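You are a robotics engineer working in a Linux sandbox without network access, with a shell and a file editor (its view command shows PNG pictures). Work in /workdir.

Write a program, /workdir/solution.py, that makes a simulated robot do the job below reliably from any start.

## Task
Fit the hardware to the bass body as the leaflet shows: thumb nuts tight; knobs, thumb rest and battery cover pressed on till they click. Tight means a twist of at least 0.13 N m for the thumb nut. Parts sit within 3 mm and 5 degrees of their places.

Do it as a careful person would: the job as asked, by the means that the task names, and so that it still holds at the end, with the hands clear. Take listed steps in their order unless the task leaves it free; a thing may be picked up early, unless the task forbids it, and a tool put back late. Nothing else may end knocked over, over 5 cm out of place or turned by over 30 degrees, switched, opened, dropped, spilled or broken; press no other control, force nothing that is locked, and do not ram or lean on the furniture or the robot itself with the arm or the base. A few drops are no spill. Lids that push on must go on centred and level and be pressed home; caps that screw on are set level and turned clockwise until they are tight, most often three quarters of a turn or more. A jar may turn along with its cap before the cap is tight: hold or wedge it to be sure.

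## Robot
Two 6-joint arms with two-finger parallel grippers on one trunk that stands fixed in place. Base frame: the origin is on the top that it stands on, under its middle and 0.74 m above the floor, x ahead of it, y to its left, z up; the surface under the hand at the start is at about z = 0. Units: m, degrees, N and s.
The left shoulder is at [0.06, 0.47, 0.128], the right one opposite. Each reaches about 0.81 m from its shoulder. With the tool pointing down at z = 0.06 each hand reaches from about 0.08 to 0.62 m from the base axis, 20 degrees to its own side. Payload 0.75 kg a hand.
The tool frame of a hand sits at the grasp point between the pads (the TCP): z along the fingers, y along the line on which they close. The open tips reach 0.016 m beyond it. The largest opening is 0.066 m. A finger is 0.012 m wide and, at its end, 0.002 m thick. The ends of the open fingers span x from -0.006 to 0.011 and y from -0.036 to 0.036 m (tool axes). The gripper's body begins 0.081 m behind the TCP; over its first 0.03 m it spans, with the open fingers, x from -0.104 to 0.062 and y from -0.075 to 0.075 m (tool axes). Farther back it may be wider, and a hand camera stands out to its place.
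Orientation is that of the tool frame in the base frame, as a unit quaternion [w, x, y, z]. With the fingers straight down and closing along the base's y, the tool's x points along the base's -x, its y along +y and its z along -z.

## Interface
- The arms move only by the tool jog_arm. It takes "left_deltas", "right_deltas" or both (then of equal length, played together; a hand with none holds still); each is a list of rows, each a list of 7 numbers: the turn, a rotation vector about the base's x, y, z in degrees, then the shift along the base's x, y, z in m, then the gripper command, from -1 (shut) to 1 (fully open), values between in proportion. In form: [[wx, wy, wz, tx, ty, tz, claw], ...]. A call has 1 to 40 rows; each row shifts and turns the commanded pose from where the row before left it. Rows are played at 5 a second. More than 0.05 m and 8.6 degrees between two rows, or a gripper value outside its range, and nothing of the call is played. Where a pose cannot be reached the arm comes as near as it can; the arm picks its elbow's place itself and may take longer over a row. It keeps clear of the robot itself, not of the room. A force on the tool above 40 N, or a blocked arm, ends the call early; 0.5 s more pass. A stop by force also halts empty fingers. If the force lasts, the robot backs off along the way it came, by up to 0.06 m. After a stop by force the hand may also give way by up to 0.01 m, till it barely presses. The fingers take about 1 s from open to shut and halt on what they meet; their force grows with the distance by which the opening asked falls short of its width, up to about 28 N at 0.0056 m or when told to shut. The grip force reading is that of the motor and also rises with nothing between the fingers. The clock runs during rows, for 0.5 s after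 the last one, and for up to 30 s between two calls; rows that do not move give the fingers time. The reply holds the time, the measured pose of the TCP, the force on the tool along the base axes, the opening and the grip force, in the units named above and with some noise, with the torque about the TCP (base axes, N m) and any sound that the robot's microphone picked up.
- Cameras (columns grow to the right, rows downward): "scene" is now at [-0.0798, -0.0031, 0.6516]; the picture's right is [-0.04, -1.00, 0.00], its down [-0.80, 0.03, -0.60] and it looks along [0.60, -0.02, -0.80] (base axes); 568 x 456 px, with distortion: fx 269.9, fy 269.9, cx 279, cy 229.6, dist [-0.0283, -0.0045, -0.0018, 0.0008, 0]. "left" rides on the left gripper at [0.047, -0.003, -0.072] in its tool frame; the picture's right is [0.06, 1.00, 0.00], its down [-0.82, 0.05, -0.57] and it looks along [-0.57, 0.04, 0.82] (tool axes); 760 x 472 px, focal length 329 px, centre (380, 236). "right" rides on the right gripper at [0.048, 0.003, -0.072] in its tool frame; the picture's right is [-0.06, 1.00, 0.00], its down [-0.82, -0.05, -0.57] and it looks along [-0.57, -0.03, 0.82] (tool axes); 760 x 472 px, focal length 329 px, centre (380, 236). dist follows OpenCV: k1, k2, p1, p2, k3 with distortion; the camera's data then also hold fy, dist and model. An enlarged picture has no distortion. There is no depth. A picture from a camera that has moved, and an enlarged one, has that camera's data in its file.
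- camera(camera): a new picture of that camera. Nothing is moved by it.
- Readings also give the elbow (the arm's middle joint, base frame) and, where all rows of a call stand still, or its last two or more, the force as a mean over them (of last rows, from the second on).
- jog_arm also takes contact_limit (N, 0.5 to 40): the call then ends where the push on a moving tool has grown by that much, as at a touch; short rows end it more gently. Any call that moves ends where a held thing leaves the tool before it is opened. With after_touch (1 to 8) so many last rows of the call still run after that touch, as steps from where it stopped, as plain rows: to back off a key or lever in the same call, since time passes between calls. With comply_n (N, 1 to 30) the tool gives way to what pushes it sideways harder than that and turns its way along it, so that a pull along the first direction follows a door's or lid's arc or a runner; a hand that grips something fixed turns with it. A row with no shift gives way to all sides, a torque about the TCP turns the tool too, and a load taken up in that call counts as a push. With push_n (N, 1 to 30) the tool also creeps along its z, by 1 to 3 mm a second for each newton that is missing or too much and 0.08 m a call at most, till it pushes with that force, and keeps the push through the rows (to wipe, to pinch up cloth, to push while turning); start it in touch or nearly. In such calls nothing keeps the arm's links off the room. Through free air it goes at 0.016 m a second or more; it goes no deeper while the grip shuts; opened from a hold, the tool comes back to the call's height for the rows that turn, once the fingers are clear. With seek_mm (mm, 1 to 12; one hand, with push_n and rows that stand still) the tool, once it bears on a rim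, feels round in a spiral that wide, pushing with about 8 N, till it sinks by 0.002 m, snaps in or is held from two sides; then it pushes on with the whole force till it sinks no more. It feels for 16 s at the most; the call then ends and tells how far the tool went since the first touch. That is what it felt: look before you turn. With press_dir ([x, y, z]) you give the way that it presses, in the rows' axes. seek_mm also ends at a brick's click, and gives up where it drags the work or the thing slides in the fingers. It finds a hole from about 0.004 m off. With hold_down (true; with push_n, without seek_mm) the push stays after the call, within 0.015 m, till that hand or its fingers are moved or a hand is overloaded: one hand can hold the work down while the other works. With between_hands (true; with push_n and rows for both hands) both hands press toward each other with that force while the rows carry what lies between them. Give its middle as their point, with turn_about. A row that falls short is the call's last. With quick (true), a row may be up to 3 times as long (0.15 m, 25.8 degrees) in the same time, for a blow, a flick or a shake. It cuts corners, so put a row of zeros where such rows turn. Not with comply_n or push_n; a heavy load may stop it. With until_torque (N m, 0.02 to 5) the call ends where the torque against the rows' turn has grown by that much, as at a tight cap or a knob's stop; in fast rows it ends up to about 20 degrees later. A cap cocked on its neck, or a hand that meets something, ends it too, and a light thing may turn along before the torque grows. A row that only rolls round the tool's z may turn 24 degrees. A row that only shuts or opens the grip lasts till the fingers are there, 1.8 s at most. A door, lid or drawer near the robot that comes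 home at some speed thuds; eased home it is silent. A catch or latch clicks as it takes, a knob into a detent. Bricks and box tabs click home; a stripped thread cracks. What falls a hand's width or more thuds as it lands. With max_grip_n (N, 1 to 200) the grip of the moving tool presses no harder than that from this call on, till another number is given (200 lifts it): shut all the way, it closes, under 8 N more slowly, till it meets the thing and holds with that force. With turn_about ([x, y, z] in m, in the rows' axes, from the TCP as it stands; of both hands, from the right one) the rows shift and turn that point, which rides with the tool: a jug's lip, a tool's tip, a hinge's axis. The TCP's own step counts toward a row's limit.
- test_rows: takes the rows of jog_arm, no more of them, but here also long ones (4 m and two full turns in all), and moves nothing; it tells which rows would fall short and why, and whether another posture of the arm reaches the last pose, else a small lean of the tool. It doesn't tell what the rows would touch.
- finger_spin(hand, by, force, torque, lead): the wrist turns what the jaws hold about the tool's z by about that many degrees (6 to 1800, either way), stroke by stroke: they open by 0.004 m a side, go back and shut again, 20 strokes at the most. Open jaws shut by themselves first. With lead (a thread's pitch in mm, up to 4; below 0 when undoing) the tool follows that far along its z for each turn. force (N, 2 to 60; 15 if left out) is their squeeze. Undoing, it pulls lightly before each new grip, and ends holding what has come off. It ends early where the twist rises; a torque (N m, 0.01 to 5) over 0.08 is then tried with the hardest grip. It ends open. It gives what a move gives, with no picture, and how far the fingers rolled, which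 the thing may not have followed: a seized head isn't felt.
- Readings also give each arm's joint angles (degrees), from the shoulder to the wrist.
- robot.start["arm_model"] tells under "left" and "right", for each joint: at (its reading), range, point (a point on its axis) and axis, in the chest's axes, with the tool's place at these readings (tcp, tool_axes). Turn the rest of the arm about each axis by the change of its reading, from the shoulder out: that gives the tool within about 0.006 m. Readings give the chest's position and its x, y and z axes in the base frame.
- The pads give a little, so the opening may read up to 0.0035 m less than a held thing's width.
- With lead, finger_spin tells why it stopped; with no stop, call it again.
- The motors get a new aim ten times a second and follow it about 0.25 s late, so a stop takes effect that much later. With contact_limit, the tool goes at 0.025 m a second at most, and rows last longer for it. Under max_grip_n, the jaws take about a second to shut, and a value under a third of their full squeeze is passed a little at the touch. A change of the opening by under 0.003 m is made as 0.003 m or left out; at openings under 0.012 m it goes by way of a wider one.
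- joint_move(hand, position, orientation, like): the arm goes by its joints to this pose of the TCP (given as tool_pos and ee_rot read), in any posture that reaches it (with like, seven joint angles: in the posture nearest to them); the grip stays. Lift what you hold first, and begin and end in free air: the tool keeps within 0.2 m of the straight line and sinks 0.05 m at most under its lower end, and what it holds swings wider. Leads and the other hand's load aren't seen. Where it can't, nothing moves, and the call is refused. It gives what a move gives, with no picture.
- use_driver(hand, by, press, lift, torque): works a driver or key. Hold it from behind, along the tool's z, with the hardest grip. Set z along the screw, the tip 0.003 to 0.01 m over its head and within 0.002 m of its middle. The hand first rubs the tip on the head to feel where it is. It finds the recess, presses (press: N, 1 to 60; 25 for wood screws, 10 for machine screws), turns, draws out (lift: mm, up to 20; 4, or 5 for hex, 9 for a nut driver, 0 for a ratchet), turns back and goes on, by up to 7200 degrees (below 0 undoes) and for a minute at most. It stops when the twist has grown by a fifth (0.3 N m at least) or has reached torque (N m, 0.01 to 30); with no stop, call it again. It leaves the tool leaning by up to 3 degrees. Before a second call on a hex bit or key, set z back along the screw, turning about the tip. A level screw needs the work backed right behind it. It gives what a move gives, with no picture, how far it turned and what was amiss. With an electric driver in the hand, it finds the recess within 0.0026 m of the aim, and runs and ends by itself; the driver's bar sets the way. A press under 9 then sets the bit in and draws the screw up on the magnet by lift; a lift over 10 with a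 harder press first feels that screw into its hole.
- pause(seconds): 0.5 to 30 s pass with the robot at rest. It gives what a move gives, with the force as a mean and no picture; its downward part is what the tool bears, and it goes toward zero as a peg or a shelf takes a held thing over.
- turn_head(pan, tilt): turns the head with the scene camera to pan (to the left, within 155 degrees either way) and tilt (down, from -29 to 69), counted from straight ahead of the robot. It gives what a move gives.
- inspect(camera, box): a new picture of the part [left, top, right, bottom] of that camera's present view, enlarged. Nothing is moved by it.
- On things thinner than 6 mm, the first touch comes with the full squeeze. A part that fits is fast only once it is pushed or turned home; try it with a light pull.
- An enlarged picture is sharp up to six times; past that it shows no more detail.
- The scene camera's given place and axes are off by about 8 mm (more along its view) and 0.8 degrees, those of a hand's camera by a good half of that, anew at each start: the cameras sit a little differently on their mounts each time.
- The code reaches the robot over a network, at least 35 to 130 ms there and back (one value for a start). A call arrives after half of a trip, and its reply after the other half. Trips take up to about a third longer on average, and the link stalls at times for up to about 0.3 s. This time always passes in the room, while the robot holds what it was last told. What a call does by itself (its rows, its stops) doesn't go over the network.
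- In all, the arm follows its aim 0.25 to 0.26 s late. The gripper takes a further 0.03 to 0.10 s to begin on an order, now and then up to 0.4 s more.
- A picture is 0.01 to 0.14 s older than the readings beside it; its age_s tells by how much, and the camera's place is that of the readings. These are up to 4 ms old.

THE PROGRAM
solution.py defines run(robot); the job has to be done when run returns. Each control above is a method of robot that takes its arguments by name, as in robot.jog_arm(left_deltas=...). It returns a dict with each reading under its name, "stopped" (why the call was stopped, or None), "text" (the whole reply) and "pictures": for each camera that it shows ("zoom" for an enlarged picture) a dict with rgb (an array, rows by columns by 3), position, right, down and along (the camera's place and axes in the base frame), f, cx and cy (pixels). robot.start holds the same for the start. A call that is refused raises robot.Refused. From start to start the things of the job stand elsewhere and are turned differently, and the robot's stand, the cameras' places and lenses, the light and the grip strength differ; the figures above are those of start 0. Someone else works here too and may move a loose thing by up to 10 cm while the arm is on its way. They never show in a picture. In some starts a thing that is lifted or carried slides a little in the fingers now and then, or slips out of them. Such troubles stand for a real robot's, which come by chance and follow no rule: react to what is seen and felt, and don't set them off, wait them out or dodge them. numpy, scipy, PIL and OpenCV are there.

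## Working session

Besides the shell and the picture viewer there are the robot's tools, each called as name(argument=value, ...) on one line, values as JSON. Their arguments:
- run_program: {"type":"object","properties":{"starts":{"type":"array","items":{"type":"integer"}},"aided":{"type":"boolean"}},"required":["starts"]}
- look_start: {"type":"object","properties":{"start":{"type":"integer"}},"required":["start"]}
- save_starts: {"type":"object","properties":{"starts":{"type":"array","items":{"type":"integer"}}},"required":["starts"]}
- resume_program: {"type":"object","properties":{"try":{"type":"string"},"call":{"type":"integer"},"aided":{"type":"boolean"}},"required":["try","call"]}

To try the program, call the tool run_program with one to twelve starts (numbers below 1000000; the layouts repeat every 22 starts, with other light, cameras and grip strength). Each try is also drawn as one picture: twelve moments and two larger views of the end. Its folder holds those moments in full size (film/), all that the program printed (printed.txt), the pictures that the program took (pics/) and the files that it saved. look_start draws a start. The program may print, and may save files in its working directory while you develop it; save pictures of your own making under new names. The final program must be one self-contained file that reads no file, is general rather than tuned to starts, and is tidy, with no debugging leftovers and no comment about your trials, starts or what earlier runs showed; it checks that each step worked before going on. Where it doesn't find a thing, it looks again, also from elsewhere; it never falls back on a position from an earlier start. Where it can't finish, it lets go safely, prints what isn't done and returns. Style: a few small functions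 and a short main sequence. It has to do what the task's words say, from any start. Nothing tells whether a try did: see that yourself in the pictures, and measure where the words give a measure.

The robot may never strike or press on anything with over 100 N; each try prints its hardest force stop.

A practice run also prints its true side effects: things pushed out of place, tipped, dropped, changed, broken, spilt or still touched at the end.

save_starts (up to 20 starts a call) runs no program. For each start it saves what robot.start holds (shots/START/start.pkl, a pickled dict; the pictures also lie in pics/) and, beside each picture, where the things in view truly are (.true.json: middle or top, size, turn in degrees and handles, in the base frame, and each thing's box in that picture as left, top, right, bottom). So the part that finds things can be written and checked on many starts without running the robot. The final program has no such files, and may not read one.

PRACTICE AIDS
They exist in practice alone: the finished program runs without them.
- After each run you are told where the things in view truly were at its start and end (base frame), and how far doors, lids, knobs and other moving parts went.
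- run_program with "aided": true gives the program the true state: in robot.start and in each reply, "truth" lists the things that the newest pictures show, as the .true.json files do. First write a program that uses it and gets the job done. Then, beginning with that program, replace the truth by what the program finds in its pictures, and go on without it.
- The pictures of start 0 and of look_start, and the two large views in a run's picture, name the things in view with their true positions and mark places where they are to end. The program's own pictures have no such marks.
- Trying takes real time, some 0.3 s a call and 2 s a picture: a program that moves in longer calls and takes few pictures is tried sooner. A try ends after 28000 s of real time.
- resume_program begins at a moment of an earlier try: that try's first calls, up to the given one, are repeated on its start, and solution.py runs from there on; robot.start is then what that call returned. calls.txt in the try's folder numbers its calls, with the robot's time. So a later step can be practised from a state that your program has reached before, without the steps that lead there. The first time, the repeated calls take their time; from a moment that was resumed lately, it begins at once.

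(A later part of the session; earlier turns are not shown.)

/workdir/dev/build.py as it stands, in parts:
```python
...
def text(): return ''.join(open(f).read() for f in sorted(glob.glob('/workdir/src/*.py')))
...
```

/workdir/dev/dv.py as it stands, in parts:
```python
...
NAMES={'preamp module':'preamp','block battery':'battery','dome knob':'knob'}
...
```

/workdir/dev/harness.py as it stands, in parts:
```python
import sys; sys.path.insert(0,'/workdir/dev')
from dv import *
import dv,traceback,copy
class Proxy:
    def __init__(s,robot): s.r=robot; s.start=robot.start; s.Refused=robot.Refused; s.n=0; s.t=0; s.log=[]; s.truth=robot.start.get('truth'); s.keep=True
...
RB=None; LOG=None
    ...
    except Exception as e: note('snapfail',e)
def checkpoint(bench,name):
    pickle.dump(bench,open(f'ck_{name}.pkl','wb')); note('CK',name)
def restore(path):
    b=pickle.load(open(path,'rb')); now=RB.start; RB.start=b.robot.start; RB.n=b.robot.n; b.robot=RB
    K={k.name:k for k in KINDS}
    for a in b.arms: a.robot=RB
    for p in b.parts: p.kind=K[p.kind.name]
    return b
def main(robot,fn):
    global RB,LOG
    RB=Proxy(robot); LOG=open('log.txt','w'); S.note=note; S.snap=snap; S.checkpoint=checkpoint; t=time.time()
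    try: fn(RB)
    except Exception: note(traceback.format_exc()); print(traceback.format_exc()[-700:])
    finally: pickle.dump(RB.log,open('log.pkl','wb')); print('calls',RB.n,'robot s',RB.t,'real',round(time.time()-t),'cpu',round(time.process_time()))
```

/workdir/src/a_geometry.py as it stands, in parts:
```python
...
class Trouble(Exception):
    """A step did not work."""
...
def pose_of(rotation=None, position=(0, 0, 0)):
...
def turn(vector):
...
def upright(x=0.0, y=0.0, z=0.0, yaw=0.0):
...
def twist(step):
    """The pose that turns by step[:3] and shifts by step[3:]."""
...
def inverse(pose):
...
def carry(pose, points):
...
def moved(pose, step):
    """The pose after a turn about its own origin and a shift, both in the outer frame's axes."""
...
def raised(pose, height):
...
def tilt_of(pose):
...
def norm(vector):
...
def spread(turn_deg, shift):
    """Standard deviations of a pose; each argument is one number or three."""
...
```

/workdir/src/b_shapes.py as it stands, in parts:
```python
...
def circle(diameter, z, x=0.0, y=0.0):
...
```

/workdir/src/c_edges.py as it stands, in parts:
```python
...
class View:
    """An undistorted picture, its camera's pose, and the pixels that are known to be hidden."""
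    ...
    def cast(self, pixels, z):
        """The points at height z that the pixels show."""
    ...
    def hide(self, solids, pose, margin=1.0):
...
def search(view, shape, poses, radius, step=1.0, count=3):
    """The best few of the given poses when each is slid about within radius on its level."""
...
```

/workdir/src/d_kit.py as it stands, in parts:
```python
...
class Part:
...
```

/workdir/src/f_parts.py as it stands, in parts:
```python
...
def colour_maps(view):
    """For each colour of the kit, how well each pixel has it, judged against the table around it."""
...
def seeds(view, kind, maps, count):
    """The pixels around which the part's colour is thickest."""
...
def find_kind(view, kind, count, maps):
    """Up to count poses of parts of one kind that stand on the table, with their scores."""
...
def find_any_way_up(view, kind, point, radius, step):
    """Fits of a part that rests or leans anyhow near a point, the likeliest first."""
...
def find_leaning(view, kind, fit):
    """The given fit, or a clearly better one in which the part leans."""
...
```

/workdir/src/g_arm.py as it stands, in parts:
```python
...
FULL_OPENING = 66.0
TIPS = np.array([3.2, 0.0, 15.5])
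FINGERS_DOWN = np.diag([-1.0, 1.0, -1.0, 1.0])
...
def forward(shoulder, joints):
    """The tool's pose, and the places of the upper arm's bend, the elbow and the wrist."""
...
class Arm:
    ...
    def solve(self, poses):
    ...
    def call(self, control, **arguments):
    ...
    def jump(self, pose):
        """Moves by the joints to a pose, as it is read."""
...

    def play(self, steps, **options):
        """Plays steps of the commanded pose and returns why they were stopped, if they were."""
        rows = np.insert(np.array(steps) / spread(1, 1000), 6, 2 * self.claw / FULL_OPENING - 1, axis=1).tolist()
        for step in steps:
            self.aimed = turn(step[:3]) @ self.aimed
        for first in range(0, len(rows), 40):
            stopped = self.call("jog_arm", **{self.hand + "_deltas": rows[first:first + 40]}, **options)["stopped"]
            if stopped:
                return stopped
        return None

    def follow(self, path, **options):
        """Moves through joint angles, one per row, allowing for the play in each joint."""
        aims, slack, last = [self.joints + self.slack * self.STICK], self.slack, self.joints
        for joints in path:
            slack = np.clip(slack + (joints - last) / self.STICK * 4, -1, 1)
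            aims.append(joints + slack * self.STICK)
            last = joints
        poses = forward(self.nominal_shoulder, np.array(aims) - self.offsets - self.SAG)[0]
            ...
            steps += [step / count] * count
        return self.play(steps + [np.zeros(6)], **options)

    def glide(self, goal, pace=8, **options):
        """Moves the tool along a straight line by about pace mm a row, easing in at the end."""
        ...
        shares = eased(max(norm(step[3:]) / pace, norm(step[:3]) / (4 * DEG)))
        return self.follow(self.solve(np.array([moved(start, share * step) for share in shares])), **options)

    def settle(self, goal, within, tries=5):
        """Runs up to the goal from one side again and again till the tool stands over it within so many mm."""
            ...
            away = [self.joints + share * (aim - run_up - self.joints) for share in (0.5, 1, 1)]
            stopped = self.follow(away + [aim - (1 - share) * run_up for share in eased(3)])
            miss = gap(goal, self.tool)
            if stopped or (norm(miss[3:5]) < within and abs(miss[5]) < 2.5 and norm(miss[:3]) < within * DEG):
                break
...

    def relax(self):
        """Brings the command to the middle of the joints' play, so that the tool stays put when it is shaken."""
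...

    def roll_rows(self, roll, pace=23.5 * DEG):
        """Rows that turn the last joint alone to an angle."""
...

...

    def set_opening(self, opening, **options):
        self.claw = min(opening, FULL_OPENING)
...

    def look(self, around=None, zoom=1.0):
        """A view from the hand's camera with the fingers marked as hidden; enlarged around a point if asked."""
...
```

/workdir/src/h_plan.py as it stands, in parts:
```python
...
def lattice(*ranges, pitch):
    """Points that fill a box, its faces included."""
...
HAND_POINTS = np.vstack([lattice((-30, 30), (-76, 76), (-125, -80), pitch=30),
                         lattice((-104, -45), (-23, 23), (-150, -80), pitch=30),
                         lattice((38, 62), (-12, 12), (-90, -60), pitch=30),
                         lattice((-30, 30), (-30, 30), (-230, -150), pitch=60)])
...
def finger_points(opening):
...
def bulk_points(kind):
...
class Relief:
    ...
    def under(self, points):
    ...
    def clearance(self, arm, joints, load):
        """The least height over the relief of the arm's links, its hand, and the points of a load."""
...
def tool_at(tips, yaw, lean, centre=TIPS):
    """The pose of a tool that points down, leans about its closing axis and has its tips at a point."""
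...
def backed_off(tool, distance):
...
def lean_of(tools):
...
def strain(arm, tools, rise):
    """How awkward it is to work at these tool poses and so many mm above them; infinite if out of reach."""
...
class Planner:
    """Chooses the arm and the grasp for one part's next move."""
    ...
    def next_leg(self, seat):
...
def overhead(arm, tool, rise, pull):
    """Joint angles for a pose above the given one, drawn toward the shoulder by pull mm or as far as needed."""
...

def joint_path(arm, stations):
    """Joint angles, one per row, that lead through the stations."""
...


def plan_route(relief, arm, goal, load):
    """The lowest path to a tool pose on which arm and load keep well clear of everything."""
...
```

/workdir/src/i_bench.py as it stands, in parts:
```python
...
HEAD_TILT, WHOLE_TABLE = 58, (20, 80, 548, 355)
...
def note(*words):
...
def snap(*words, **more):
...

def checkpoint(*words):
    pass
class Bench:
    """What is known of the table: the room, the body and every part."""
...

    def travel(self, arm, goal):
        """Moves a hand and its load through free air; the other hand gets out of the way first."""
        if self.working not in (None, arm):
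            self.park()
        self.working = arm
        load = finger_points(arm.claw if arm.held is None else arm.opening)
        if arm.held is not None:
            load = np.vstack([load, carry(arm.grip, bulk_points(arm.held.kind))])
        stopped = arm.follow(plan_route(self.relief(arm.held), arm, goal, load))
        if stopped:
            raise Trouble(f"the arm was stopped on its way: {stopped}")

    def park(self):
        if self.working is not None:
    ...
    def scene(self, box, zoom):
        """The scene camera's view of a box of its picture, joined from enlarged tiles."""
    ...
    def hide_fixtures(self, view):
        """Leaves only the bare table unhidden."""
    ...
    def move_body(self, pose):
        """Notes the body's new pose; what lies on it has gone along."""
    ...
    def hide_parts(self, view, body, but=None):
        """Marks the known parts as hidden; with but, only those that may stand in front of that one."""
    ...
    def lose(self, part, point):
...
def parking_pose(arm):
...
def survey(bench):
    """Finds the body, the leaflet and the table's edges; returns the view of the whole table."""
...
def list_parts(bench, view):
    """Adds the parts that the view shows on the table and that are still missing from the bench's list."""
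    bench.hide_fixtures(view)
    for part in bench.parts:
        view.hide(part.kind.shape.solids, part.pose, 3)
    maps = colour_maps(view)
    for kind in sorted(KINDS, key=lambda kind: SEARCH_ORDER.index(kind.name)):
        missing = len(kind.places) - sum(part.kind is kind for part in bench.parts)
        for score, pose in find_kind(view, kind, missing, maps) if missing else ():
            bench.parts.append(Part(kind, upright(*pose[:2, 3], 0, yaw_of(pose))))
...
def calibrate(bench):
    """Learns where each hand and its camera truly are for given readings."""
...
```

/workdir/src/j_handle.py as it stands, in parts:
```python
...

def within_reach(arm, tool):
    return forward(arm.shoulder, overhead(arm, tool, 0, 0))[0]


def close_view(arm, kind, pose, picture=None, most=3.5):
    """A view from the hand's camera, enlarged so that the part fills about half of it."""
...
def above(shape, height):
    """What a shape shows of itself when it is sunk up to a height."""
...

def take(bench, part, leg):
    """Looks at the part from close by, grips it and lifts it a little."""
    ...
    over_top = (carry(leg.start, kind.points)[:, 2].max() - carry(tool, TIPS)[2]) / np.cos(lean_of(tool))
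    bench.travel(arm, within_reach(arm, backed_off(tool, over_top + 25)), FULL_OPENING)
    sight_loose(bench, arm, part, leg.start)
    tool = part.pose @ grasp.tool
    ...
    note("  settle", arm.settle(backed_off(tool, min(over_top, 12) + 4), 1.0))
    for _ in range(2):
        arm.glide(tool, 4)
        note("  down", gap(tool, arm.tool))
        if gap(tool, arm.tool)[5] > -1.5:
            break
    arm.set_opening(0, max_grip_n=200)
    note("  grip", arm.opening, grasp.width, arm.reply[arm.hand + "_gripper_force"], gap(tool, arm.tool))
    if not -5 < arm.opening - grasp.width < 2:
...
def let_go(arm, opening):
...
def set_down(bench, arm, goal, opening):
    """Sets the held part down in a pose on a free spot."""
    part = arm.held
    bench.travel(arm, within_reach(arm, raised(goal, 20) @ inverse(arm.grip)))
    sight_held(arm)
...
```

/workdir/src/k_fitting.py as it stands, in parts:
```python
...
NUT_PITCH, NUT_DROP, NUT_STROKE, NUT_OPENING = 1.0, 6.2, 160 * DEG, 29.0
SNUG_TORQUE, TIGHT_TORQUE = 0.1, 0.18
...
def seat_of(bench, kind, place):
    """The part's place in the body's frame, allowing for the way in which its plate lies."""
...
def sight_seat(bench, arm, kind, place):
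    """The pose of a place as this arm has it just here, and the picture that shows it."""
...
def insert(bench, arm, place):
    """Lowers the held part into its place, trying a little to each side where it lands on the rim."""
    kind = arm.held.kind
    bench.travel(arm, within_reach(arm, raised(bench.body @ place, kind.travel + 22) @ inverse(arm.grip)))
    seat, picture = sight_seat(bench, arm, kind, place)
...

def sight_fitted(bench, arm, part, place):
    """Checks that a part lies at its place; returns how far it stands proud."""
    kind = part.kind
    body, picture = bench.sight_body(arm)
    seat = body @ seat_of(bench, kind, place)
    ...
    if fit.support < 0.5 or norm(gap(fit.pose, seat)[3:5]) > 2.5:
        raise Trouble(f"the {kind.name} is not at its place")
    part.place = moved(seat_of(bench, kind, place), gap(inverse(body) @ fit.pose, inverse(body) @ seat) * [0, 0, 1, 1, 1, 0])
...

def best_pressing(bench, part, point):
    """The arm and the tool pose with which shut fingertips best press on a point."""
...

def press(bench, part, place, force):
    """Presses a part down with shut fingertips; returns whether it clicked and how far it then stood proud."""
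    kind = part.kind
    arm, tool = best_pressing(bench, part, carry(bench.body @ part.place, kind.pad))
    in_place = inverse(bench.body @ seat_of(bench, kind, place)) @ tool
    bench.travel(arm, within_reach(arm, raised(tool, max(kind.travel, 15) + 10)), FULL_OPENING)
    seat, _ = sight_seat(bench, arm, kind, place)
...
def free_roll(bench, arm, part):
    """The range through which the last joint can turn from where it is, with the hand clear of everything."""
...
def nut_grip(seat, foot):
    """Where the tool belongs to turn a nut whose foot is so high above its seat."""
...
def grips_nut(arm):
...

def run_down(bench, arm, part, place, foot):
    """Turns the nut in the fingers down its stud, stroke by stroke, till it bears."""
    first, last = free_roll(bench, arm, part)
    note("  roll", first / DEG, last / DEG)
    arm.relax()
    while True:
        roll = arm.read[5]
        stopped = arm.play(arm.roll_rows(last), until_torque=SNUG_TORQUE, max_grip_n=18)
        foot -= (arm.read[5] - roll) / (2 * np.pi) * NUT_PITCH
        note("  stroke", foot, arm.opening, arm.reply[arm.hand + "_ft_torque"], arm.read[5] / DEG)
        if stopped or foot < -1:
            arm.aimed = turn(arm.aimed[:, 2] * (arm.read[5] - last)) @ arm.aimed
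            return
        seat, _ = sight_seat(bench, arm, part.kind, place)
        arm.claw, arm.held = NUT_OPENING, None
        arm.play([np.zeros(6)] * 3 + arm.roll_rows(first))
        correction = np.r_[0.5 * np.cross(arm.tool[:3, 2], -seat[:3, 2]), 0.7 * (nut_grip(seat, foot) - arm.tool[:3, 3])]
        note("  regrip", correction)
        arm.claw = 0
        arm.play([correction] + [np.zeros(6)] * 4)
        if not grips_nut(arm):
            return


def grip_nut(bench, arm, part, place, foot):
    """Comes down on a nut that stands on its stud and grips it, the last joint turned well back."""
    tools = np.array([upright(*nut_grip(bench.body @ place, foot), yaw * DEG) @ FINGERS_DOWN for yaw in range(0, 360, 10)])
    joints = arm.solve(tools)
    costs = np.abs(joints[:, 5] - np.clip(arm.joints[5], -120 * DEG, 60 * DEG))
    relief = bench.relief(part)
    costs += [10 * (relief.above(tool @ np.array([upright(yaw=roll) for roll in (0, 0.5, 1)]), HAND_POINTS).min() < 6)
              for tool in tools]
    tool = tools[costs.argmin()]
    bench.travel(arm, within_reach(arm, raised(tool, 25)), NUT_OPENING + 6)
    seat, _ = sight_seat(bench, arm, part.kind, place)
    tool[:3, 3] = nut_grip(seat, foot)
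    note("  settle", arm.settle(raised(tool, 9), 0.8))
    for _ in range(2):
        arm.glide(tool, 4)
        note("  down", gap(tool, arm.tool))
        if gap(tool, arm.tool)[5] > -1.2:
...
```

```bash
cd /workdir; python3 - <<'E'
s=open('src/g_arm.py').read()
a=s.index("    def play(self"); b=s.index("    def follow(")
s=s[:a]+'''    def play(self, steps, **options):
        """Plays steps of the commanded pose; returns whether the torque that was asked for has ended them."""
        rows = np.insert(np.array(steps) / spread(1, 1000), 6, 2 * self.claw / FULL_OPENING - 1, axis=1).tolist()
        for step in steps:
            self.aimed = turn(step[:3]) @ self.aimed
        for first in range(0, len(rows), 40):
            stopped = self.call("jog_arm", **{self.hand + "_deltas": rows[first:first + 40]}, **options)["stopped"]
            if stopped and "torque grew" in stopped:
                return True
            if stopped:
                raise Trouble(stopped)
        return False

'''+s[b:]
s=s.replace("def follow(self, path, **options):","def follow(self, path):").replace("        return self.play(steps + [np.zeros(6)], **options)","        self.play(steps + [np.zeros(6)])")
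s=s.replace("def glide(self, goal, pace=8, **options):","def glide(self, goal, pace=8):").replace("        return self.follow(self.solve(np.array([moved(start, share * step) for share in shares])), **options)","        self.follow(self.solve(np.array([moved(start, share * step) for share in shares])))")
s=s.replace("            stopped = self.follow(away","            self.follow(away").replace("if stopped or (norm(miss[3:5]) < within and abs(miss[5]) < 2.5 and norm(miss[:3]) < within * DEG):","if norm(miss[3:5]) < within and abs(miss[5]) < 2.5 and norm(miss[:3]) < max(within, 0.6) * DEG:")
a=s.index("    def roll_rows("); b=s.index("    def set_opening(")
s=s[:a]+'''    def roll(self, angle, pace=23.5 * DEG, wait=0, **options):
        """Turns the last joint alone to an angle, after so many rows; returns whether a torque stopped it."""
        rows = int(abs(angle - self.read[5]) / pace) + 1
        axis = self.aimed[:, 2]
        stopped = self.play([np.zeros(6)] * wait + [np.r_[axis * (angle - self.read[5]) / rows, 0, 0, 0]] * rows, **options)
        if stopped:
            self.aimed = turn(axis * (self.read[5] - angle)) @ self.aimed
        return stopped

    def push(self, force, rows):
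        self.play(np.zeros((rows, 6)), push_n=force, press_dir=[0, 0, -1])

'''+s[b:]
open('src/g_arm.py','w').write(s)

s=open('src/i_bench.py').read()
a=s.index("    def travel(self"); b=s.index("    def park(")
s=s[:a]+'''    def travel(self, arm, goal):
        """Moves a hand and its load through free air, as near to the goal as is safe; the other hand parks first."""
        if self.working not in (None, arm):
            self.park()
        self.working = arm
        relief, load = self.relief(arm.held), finger_points(arm.claw if arm.held is None else arm.opening)
        if arm.held is not None:
            load = np.vstack([load, carry(arm.grip, bulk_points(arm.held.kind))])
        goal = within_reach(arm, raised(goal, np.clip(8 - relief.above(goal, load), 0, 25)))
        arm.follow(plan_route(relief, arm, goal, load))

'''+s[b:]
open('src/i_bench.py','w').write(s)

s=open('src/h_plan.py').read()
s=s.replace('''def joint_path(''','''def within_reach(arm, tool):
    return forward(arm.shoulder, overhead(arm, tool, 0, 0))[0]


def joint_path(''')
open('src/h_plan.py','w').write(s)

s=open('src/j_handle.py').read()
s=s.replace('''def within_reach(arm, tool):
    return forward(arm.shoulder, overhead(arm, tool, 0, 0))[0]


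''','')
s=s.replace('''    bench.travel(arm, within_reach(arm, backed_off(tool, over_top + 25)), FULL_OPENING)
''','''    bench.travel(arm, backed_off(tool, over_top + 25))
    if arm.claw < grasp.opening - 5:
        arm.set_opening(grasp.opening)
''')
s=s.replace("bench.travel(arm, within_reach(arm, raised(goal, 20) @ inverse(arm.grip)))","bench.travel(arm, raised(goal, 20) @ inverse(arm.grip))")
s=s.replace('''    for _ in range(2):
        arm.glide(tool, 4)
        note("  down", gap(tool, arm.tool))
        if gap(tool, arm.tool)[5] > -1.5:
            break
    arm.set_opening(0, max_grip_n=200)
''','''    close_on(arm, tool)
''')
s=s.replace('''def take(bench''','''def close_on(arm, tool):
    """Lowers the open fingers to a pose and shuts them with the full grip."""
    for _ in range(2):
        arm.glide(tool, 4)
        note("  down", gap(tool, arm.tool))
        if gap(tool, arm.tool)[5] > -1.4:
            break
    arm.set_opening(0, max_grip_n=200)


def take(bench''')
open('src/j_handle.py','w').write(s)

s=open('src/k_fitting.py').read()
s=s.replace("bench.travel(arm, within_reach(arm, raised(bench.body @ place, kind.travel + 22) @ inverse(arm.grip)))","bench.travel(arm, raised(bench.body @ place, kind.travel + 22) @ inverse(arm.grip))")
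s=s.replace("bench.travel(arm, within_reach(arm, raised(tool, max(kind.travel, 15) + 10)), FULL_OPENING)","bench.travel(arm, raised(tool, max(kind.travel, 15) + 10))")
s=s.replace('''def sight_fitted(bench, arm, part, place):
    """Checks that a part lies at its place; returns how far it stands proud."""
    kind = part.kind
''','''def sight_fitted(bench, part, place):
    """Checks that a part lies at its place; returns how far it stands proud."""
    kind, arm = part.kind, bench.working or look_over(bench, carry(bench.body @ place, part.kind.middle), 150)
''')
s=s.replace('''        raise Trouble(f"the {kind.name} is not at its place")''','''        bench.lose(part, seat[:3, 3])
        raise Trouble(f"the {kind.name} is not at its place")''')
a=s.index("def best_pressing"); b=s.index("def press(")
s=s[:a]+'''def handiest(bench, tools, costs, load, without=None):
    """The arm, and the one of the tool poses, that is easiest to work with and clear of everything."""
    relief, rated = bench.relief(without), []
    for arm in bench.arms:
        own, joints = strain(arm, tools, 12)
        own += costs + 0.7 * (arm is not bench.working) + np.abs(joints[:, 5] - arm.joints[5]) / 10
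        own[relief.clearance(arm, joints, load) < 0.7] = np.inf
        rated.append((own.min(), arm, tools[own.argmin()]))
    cost, arm, tool = min(rated, key=lambda entry: entry[0])
    if not np.isfinite(cost):
        raise Trouble("no hand gets there")
    return arm, tool


'''+s[b:]
s=s.replace('''    arm, tool = best_pressing(bench, part, carry(bench.body @ part.place, kind.pad))
    in_place = inverse(bench.body @ seat_of(bench, kind, place)) @ tool
''','''    tools = np.array([tool_at(carry(bench.body @ part.place, kind.pad) + 3 * UP, yaw * DEG, lean * DEG)
                      for yaw in range(0, 360, 15) for lean in (0, 6, -6, 12, -12, 20, -20, 30, -30, 40, -40)])
    arm, tool = handiest(bench, tools, lean_of(tools) / DEG / 10, finger_points(6), part)
    in_place = inverse(bench.body @ seat_of(bench, kind, place)) @ raised(tool, -3)
''')
a=s.index("def run_down")
s=s[:a]+'''def run_down(bench, arm, part, place, foot):
    """Turns the nut in the fingers down its stud, stroke by stroke, till it bears."""
    first, last = free_roll(bench, arm, part)
    note("  roll", first / DEG, last / DEG)
    arm.relax()
    for _ in range(40):
        roll = arm.read[5]
        snug = arm.roll(last, until_torque=SNUG_TORQUE, max_grip_n=18)
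        foot -= (arm.read[5] - roll) / (2 * np.pi) * NUT_PITCH
        note("  stroke", foot, arm.opening, arm.reply[arm.hand + "_ft_torque"], arm.read[5] / DEG)
        if snug or foot < -1:
            return
        seat, _ = sight_seat(bench, arm, part.kind, place)
        arm.claw = NUT_OPENING
        arm.roll(first, wait=3)
        correction = np.r_[0.5 * np.cross(arm.tool[:3, 2], -seat[:3, 2]), 0.7 * (nut_grip(seat, foot) - arm.tool[:3, 3])]
        note("  regrip", correction)
        arm.claw = 0
        arm.play([correction] + [np.zeros(6)] * 4)
        if not grips_nut(arm):
            return


def grip_nut(bench, part, place, foot):
    """Comes down on a nut that stands on its stud and grips it, with room left to turn it."""
    tools = np.array([upright(*nut_grip(bench.body @ place, foot), yaw * DEG) @ FINGERS_DOWN for yaw in range(0, 360, 10)])
    ahead = tools[:, None] @ np.array([upright(yaw=roll) for roll in (0.4, 0.8, 1.2)])
    cramped = bench.relief(part).above(ahead, HAND_POINTS).min(1) < 6
    arm, tool = handiest(bench, tools, 3.0 * cramped, finger_points(NUT_OPENING), part)
    tool = tool @ upright(yaw=min(90 * DEG - arm.solve(tool)[5], 0))
    bench.travel(arm, raised(tool, 25))
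    tool[:3, 3] = nut_grip(sight_seat(bench, arm, part.kind, place)[0], foot)
    arm.claw = NUT_OPENING + 3
    note("  settle", arm.settle(raised(tool, 9), 0.8))
    close_on(arm, tool)
    note("  grip", arm.opening, gap(tool, arm.tool))
    if not grips_nut(arm):
        raise Trouble("the fingers missed the thumb nut")
    return arm


def screw_tight(bench, part, place):
    """Screws a nut that stands on its stud down till it takes the full twist."""
    for _ in range(5):
        foot = sight_fitted(bench, part, place)
        arm, tight = grip_nut(bench, part, place, foot), False
        if foot < 2:
            arm.relax()
            roll = arm.read[5]
            tight = arm.roll(roll + 60 * DEG, 2 * DEG, until_torque=TIGHT_TORQUE) and grips_nut(arm)
            note("  tighten", tight, (arm.read[5] - roll) / DEG, arm.opening, arm.reply[arm.hand + "_ft_torque"])
        if not tight:
            run_down(bench, arm, part, place, foot + 1)
        let_go(arm, NUT_OPENING + 3)
        if tight and sight_fitted(bench, part, place) < 2:
            return
    raise Trouble("the thumb nut does not get tight")


def press_home(bench, part, place):
    """Presses a part that lies at its place till it clicks, or is seen or felt to be home."""
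    kind = part.kind
    height = sight_fitted(bench, part, place)
    if kind.fixing == "lay" and kind.sink < 5 and height < 1.5:
        return
    for force in (20, 30, 30) if kind.fixing == "click" else (6, 12):
        clicked, height = press(bench, part, place, force)
        sight_fitted(bench, part, place)
        if clicked or (kind.fixing == "lay" and height < 2):
            return
    if height > 1:
        raise Trouble(f"the {kind.name} does not go home")


def put_in(bench, part, leg, place):
    """Brings the held part to its place and lets go of it there."""
    arm, kind = leg.arm, part.kind
    insert(bench, arm, min(place @ kind.turns, key=lambda turned: norm(gap(bench.body @ turned, leg.goal)[:3])))
    part.place, part.pose, arm.held = place, bench.body @ place, None
    if kind.fixing == "screw":
        run_down(bench, arm, part, place, NUT_DROP)
    let_go(arm, leg.grasp.width + 8)
'''
open('src/k_fitting.py','w').write(s)
E
cat > src/l_search.py <<'E'


# ---------------------------------------------------------------- looking again for what is lost

SEARCH_RADIUS = 70


def look_over(bench, point, distance):
    """Brings a hand's camera over a point, so far from it, and returns that arm."""
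    tools = np.array([upright(yaw=yaw * DEG) @ twist(np.r_[0, lean * DEG, 0, 0, 0, 0]) @ FINGERS_DOWN
                      for yaw in range(0, 360, 15) for lean in (-40, -25, -12, 0, 12, 25)])
    eye = bench.arms[0].eye
    tools[:, :3, 3] = point - tools[:, :3, :3] @ carry(eye, (0, -0.3 * distance, distance))
    slant = np.arccos(((tools @ eye)[:, 2, 3] - point[2]) / distance / np.hypot(1, 0.3) * 0.999)
    arm, tool = handiest(bench, tools, np.abs(slant / DEG - 20) / 15, finger_points(FULL_OPENING) + 20 * UP)
    bench.travel(arm, tool)
    if arm.claw < FULL_OPENING:
        arm.set_opening(FULL_OPENING)
    return arm


def uncluttered(bench, view):
    """The view with the edges of all known things hidden."""
    bench.hide_parts(view, bench.body)
    rims = [rim for rim, _ in POCKETS]
    view.hide([side for rim in rims for side in np.stack([rim, np.roll(rim, 1, 0)], 1)] + STUDS, bench.body, 1)
    view.hide([LEAFLET], bench.leaflet, 3)
    return view


def resting_on(relief, view, kind, pose):
    """The pose, slid along the line of sight till the part rests on what is under it."""
    sight = (pose[:3, 3] - view.pose[:3, 3]) / (pose[2, 3] - view.pose[2, 3])
    height = relief.above(pose, kind.middle + 0.98 * (kind.points - kind.middle))
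    return moved(pose, np.r_[0, 0, 0, -height * sight]) if abs(height) < 8 else pose


def examine(bench, kind, point):
    """The pose of a part that lies near a point, whichever way up, or None."""
    relief = bench.relief()
    around = relief.under(circle(2 * SEARCH_RADIUS, 0, *point[:2]) * [[[1]], [[0.5]], [[0]]]
                          + np.r_[point[:2], 0] * [[[0]], [[0.5]], [[1]]])
    levels = [z for z in (0, BODY_TOP) if (around == z).any()] or [BODY_TOP]
    arm = look_over(bench, np.r_[point[:2], levels[-1]], 230)
    view = uncluttered(bench, arm.look())
    fits = [fit for z in levels for fit in find_any_way_up(view, kind, np.r_[point[:2], z], SEARCH_RADIUS, 2)]
    fits.sort(key=lambda fit: -fit.evidence)
    snap("examine", view, [(kind.shape, fit.pose) for fit in fits[:3]], half=200, size=500)
    tried = []
    for fit in fits:
        middle = carry(fit.pose, kind.middle)
        if fit.support < 0.5 or len(tried) == 2 or any(norm(middle[:2] - other[:2]) < 20 for other in tried):
            continue
        tried.append(middle)
        view = uncluttered(bench, close_view(look_over(bench, middle, 150), kind, fit.pose, most=2))
        level = np.r_[middle[:2], carry(fit.pose, kind.points)[:, 2].min()]
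        flat = find_any_way_up(view, kind, level, 14, 1)[0]
        close = find_leaning(view, kind, flat)
        snap("close", view, [(kind.shape, close.pose)])
        note("  examine", kind.name, fit.support, fit.length, flat.support, close.support, close.seen, close.pose, tilt_of(close.pose) / DEG)
        if close.support > 0.62 and close.seen > 0.4:
            return resting_on(relief, view, kind, squared(kind, close.pose) if close is flat else close.pose)
    return None


def squared(kind, pose):
    """The pose turned exactly into the way of resting that it is nearest to, if it is near one."""
    up = pose[2, :3]
    nearest = np.rint(up) if kind.ways or abs(up[2]) > 0.7 else up * [1, 1, 0] / norm(up[:2])
    if norm(up - nearest) > 7 * DEG:
        return pose
    pivot = pose_of(None, kind.middle)
    return pose @ pivot @ pose_of(turn(np.cross(up, nearest))) @ inverse(pivot)


def look_again(bench):
    """A new view of the whole table, by which the body's place is brought up to date."""
    bench.park()
    view = bench.scene(WHOLE_TABLE, 3)
    masked = View(view.picture, view.pose)
    body = bench.grain.search(masked, bench.body, 110)
    note("  again", gap(body, bench.body))
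    if norm(gap(body, bench.body) / spread(2, 4)) > 1:
        bench.move_body(body)
    bench.body_in_doubt = False
    return view


def hints(bench, kind):
    """Points around which to look for a lost part, the likeliest first."""
    last = bench.body[:3, 3] if bench.last_seen is None else bench.last_seen
    if bench.last_seen is not None and bench.relief().under(last) > 0:
        yield last
    view = look_again(bench)
    bench.hide_fixtures(view)
    bench.hide_parts(view, bench.body)
    maps = colour_maps(view)
    yield from (pose[:3, 3] for _, pose in find_kind(view, kind, 2, maps))
    yield last
    yield from (view.cast(pixel, 8) for pixel in seeds(view, kind, maps, 3))
    right, left, far = bench.table
    grid = lattice((60, far - 50), (right + 50, left - 50), (0, 0), pitch=1.5 * SEARCH_RADIUS)
    yield from sorted(grid, key=lambda point: norm(point[:2] - last[:2]))


def locate(bench, kind):
    """Searches the table and the body for a part that is not on the bench's list, and adds it."""
    for point in hints(bench, kind):
        try:
            pose = examine(bench, kind, point)
        except Trouble as trouble:
            note("  skipped", trouble)
            continue
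        if pose is not None:
            bench.parts.append(Part(kind, pose))
            bench.last_seen = None
            return bench.parts[-1]
    return None
E
cat > src/m_main.py <<'E'


# ---------------------------------------------------------------- the job

ATTEMPTS = 16


def lies_at(part, seat):
    """Whether a part stands in or on its place."""
    kind = part.kind
    miss = min((gap(part.pose @ turned, seat) for turned in kind.turns), key=lambda miss: norm(miss[:3]))
    return (norm(miss[3:5]) < 2.5 and miss[5] < kind.entered and norm(miss[:2]) < 6 * DEG
            and (abs(miss[2]) < 4 * DEG or not kind.ways))


def next_part(bench, kind, place):
    """The loose part of a kind that is to go to a place next."""
    loose = [part for part in bench.parts if part.kind is kind and part.place is None]
    if loose and bench.last_seen is None:
        return min(loose, key=lambda part: norm(gap(part.pose, bench.body @ place)[3:]))
    part = locate(bench, kind)
    if part is not None and lies_at(part, bench.body @ seat_of(bench, kind, place)):
        part.place = place
    return part


def holds(arm):
    return arm.held is not None and arm.opening > arm.held.kind.size.min() - 6


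def recover(bench, leg):
    """After a step that failed: puts back what the hand still holds, clears it away and takes stock."""
    arm = bench.working
    if arm is not None:
        arm.call("pause", seconds=1)
        if holds(arm):
            try:
                arm.glide(within_reach(arm, raised(arm.tool, 20)), 4)
                set_down(bench, arm, arm.held.pose, leg.grasp.opening)
            except Trouble as trouble:
                note("NOT PUT BACK", trouble)
        if holds(arm):
            arm.push(3, 25)
        if arm.held is not None:
            bench.lose(arm.held, carry(arm.tool, TIPS))
        let_go(arm, arm.opening + 10 * (arm.claw == 0))
        bench.park()
        arm.jump(parking_pose(arm))
    if bench.body_in_doubt:
        look_again(bench)


def fill(bench, kind, place):
    """Fits a part to one place, by as many legs and attempts as it takes; returns whether that is done."""
    failed, part, leg = [], None, None
    for _ in range(ATTEMPTS):
        try:
            if part not in bench.parts:
                part = next_part(bench, kind, place)
            if part is None:
                return False
            if part.place is None:
                leg = Planner(bench.relief(part), bench.arms, part, failed).next_leg(bench.body @ seat_of(bench, kind, place))
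                note("LEG", kind.name, leg.arm.hand, leg.grasp.width, lean_of(leg.goal @ leg.grasp.tool) / DEG, leg.final, leg.start, leg.goal, leg.cost)
                take(bench, part, leg)
                if not leg.final:
                    set_down(bench, leg.arm, leg.goal, leg.grasp.opening)
                    continue
                put_in(bench, part, leg, place)
            (screw_tight if kind.fixing == "screw" else press_home)(bench, part, place)
            return True
        except Trouble as trouble:
            note("TROUBLE", kind.name, trouble)
            failed += [leg] * (leg is not None and part in bench.parts)
            recover(bench, leg)
    return False


def run(robot):
    bench = Bench(robot)
    steps = [(kind, place) for kind in KINDS for place in kind.places]
    try:
        view = survey(bench)
        list_parts(bench, view)
        calibrate(bench)
        while steps and checkpoint(bench, 19 - len(steps)) is None and fill(bench, *steps[0]):
            steps.pop(0)
        bench.park()
    except Trouble as trouble:
        print(f"Stopped: {trouble}")
    print("Not fitted: " + ", ".join(kind.name for kind, _ in steps) if steps else "All parts are fitted.")
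E
sed -n '/^def exp/,$p' runs/009_start26/solution.py | head -30
```

```text
def exp(rb):
    b=Bench(rb); view=survey(b); note('body',b.body,b.table,b.leaflet); calibrate(b); view.pose=b.scene_pose; list_parts(b,view)
    for a in b.arms: note(a.hand,a.offsets/DEG,a.shoulder,gap(a.eye,a.mount))
    note('body',b.body@upright(34,-6),b.leaflet); checkpoint(b,'cal')
def run(robot): H.main(robot,exp)
```

```bash
cd /workdir; df -h . | tail -1; du -sh runs; du -sh runs/014_start26 runs/014_start26/pics; python3 - <<'E'
s=open('src/m_main.py').read()
s=s.replace('''        view = survey(bench)
        list_parts(bench, view)
        calibrate(bench)
''','''        view = survey(bench)
        calibrate(bench)
        list_parts(bench, view)
''')
open('src/m_main.py','w').write(s)
s=open('src/i_bench.py').read()
s=s.replace('''    """Adds the parts that the view shows on the table and that are still missing from the bench's list."""
    bench.hide_fixtures(view)
    for part in bench.parts:
        view.hide(part.kind.shape.solids, part.pose, 3)
''','''    """Lists the parts that the scene camera's view shows on the table."""
    view.pose = bench.scene_pose
    bench.hide_fixtures(view)
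''').replace('''        missing = len(kind.places) - sum(part.kind is kind for part in bench.parts)
        for score, pose in find_kind(view, kind, missing, maps) if missing else ():''','''        for score, pose in find_kind(view, kind, len(kind.places), maps):''')
open('src/i_bench.py','w').write(s)
s=open('dev/harness.py').read()
a=s.index("def checkpoint"); b=s.index("def main")
s=s[:a]+'''def checkpoint(bench,name):
    if not os.path.exists('ck_base.pkl'): pickle.dump((bench.grain,RB.start),open('ck_base.pkl','wb'))
    g,r=bench.grain,bench.robot; bench.grain=bench.robot=None
    for a in bench.arms: a.robot=None; a.reply={k:v for k,v in a.reply.items() if k!='pictures'}
    pickle.dump((bench,RB.n),open(f'ck_{name}.pkl','wb')); note('CK',name)
    bench.grain,bench.robot=g,r
    for a in bench.arms: a.robot=r
def restore(path):
    b,RB.n=pickle.load(open(path,'rb')); b.grain,RB.start=pickle.load(open(os.path.dirname(path)+'/ck_base.pkl','rb')); b.robot=RB
    K={k.name:k for k in KINDS}
    for a in b.arms: a.robot=RB
    for p in b.parts: p.kind=K[p.kind.name]
    return b
def truth(kind,pose,r=25):
    for t in RB.truth or []:
        if NAMES.get(t['name'],t['name'])==kind.name and norm(np.array(t['centre'][:2])*1000-pose[:2,3])<r: note('  TRUTH',np.array(t['centre'])*1000,t['yaw'],t['tilt'],np.array(t['foot_top_z'])*1000)
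def resume(path,first=None,last=19):
    b=restore(path); steps=[(k,p) for k in KINDS for p in k.places]
    for i in range(int(path.split('_')[-1][:-4]) if first is None else first,last):
        checkpoint(b,i)
        if not fill(b,*steps[i]): print('FAILED at',i); break
    b.park(); return b
def spy():
    f=S.sight_fitted
    def g(bench,part,place):
        try: return f(bench,part,place)
        finally: truth(part.kind,bench.body@place,8)
    S.sight_fitted=g
'''+s[b:]
s=s.replace("S.checkpoint=checkpoint; t=time.time()","S.checkpoint=checkpoint; spy(); t=time.time()")
open('dev/harness.py','w').write(s)
open('solution.py','w').write('''import sys; sys.path.insert(0,'/workdir/dev')
import harness as H
def run(robot): H.main(robot,H.S.run)
''')
E
python3 -c "
import sys; sys.path.insert(0,'dev'); import build; open('/tmp/all.py','w').write(build.text())"; python3 -m pyflakes /tmp/all.py 2>&1 | head
```

```text
/dev/vda        252G  2.6G   79G   4% /
658M	runs
43M	runs/014_start26
python3.13: No module named pyflakes
```

run_program(starts=[0,29], aided=true)

```text
start 0: the program ran to its end; ended at 1536 s after 888 calls; force stops 0; side effects: none; picture: runs/022_start0/film.png
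truly, at the start (base frame, m): bass body middle [0.379, 0.005, 0.028], turned -90.0 degrees; pickup middle [0.262, 0.397, 0.014], turned -105.0 degrees; pickup middle [0.397, 0.438, 0.014], turned 21.0 degrees; preamp module middle [0.596, 0.351, 0.009], turned -68.0 degrees; block battery middle [0.57, 0.476, 0.009], turned -88.0 degrees; bridge plate middle [0.384, -0.313, 0.006], turned -78.0 degrees; saddle middle [0.358, -0.389, 0.009], turned -141.0 degrees; saddle middle [0.319, -0.449, 0.009], turned -68.0 degrees; saddle middle [0.493, -0.273, 0.009], turned 152.0 degrees; saddle middle [0.319, -0.553, 0.009], turned 113.0 degrees; control plate middle [0.103, -0.216, 0.016], turned -54.0 degrees; battery cover middle [0.664, 0.175, 0.006], turned 88.0 degrees; thumb rest middle [0.292, 0.265, 0.008], turned -115.0 degrees; dome knob middle [0.159, 0.258, 0.009], turned 24.0 degrees; dome knob middle [0.34, 0.247, 0.009], turned -77.0 degrees; dome knob middle [0.655, 0.408, 0.009], turned 101.0 degrees
truly, at the end (base frame, m): bass body middle [0.373, -0.008, 0.028], turned -89.0 degrees; pickup middle [0.378, 0.026, 0.04], turned -89.0 degrees; pickup middle [0.379, -0.058, 0.04], turned -89.0 degrees; block battery middle [0.477, -0.07, 0.027], turned -89.0 degrees; bridge plate middle [0.38, -0.15, 0.046], turned -89.0 degrees; saddle middle [0.358, -0.389, 0.009], turned -141.0 degrees; saddle middle [0.319, -0.449, 0.009], turned -68.0 degrees; saddle middle [0.493, -0.273, 0.009], turned 152.0 degrees; saddle middle [0.319, -0.553, 0.009], turned 113.0 degrees; control plate middle [0.278, -0.099, 0.044], turned -89.0 degrees; battery cover middle [0.664, 0.175, 0.006], turned 88.0 degrees; thumb rest middle [0.292, 0.265, 0.008], turned -115.0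 degrees; dome knob middle [0.159, 0.258, 0.009], turned 24.0 degrees; dome knob middle [0.34, 0.247, 0.009], turned -77.0 degrees; dome knob middle [0.655, 0.408, 0.009], turned 101.0 degrees; thumb nut middle [0.28, -0.171, 0.056], turned 60.0 degrees
Not fitted: thumb nut, saddle, saddle, saddle, saddle, knob, knob, knob, thumb rest, battery cover
calls 888 robot s 1535.8 real 1529 cpu 134

start 29: the program ran to its end; ended at 1686 s after 873 calls; force stops 0; side effects: none; picture: runs/022_start29/film.png
truly, at the start (base frame, m): bass body middle [0.307, 0.054, 0.028], turned -176.0 degrees; pickup middle [0.161, 0.311, 0.014], turned -48.0 degrees; pickup middle [0.236, 0.453, 0.014], turned 66.0 degrees; preamp module middle [0.482, 0.339, 0.009], turned 153.0 degrees; block battery middle [0.351, 0.24, 0.009], turned 6.0 degrees; bridge plate middle [0.431, -0.193, 0.006], turned 106.0 degrees; saddle middle [0.607, -0.335, 0.009], turned -145.0 degrees; saddle middle [0.409, -0.341, 0.009], turned 101.0 degrees; saddle middle [0.275, -0.321, 0.009], turned 119.0 degrees; saddle middle [0.368, -0.472, 0.009], turned -131.0 degrees; control plate middle [0.101, -0.208, 0.016], turned 31.0 degrees; battery cover middle [0.536, 0.472, 0.006], turned -90.0 degrees; thumb rest middle [0.621, 0.396, 0.008], turned -152.0 degrees; dome knob middle [0.583, 0.329, 0.009], turned -153.0 degrees; dome knob middle [0.612, 0.191, 0.009], turned 47.0 degrees; dome knob middle [0.36, 0.347, 0.009], turned 82.0 degrees
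truly, at the end (base frame, m): bass body middle [0.303, 0.059, 0.028], turned -175.0 degrees; pickup middle [0.337, 0.058, 0.04], turned 5.0 degrees; pickup middle [0.253, 0.05, 0.04], turned 5.0 degrees; bridge plate middle [0.161, 0.043, 0.046], turned -175.0 degrees; saddle middle [0.163, 0.015, 0.053], turned 5.0 degrees; saddle middle [0.161, 0.053, 0.053], turned -175.0 degrees; saddle middle [0.159, 0.072, 0.053], turned 5.0 degrees; saddle middle [0.162, 0.034, 0.053], turned 5.0 degrees; control plate middle [0.206, 0.148, 0.044], turned -175.0 degrees; battery cover middle [0.246, -0.048, 0.043], turned -175.0 degrees; thumb rest middle [0.328, -0.013, 0.048], turned 5.0 degrees; dome knob middle [0.168, 0.145, 0.059], turned 65.0 degrees; dome knob middle [0.206, 0.148, 0.059], turned 142.0 degrees; dome knob middle [0.244, 0.151, 0.059], turned -66.0 degrees; thumb nut middle [0.134, 0.142, 0.056], turned 91.0 degrees; thumb nut middle [0.156, 0.101, 0.053], turned -31.0 degrees
All parts are fitted.
calls 873 robot s 1686.0 real 1871 cpu 118
```

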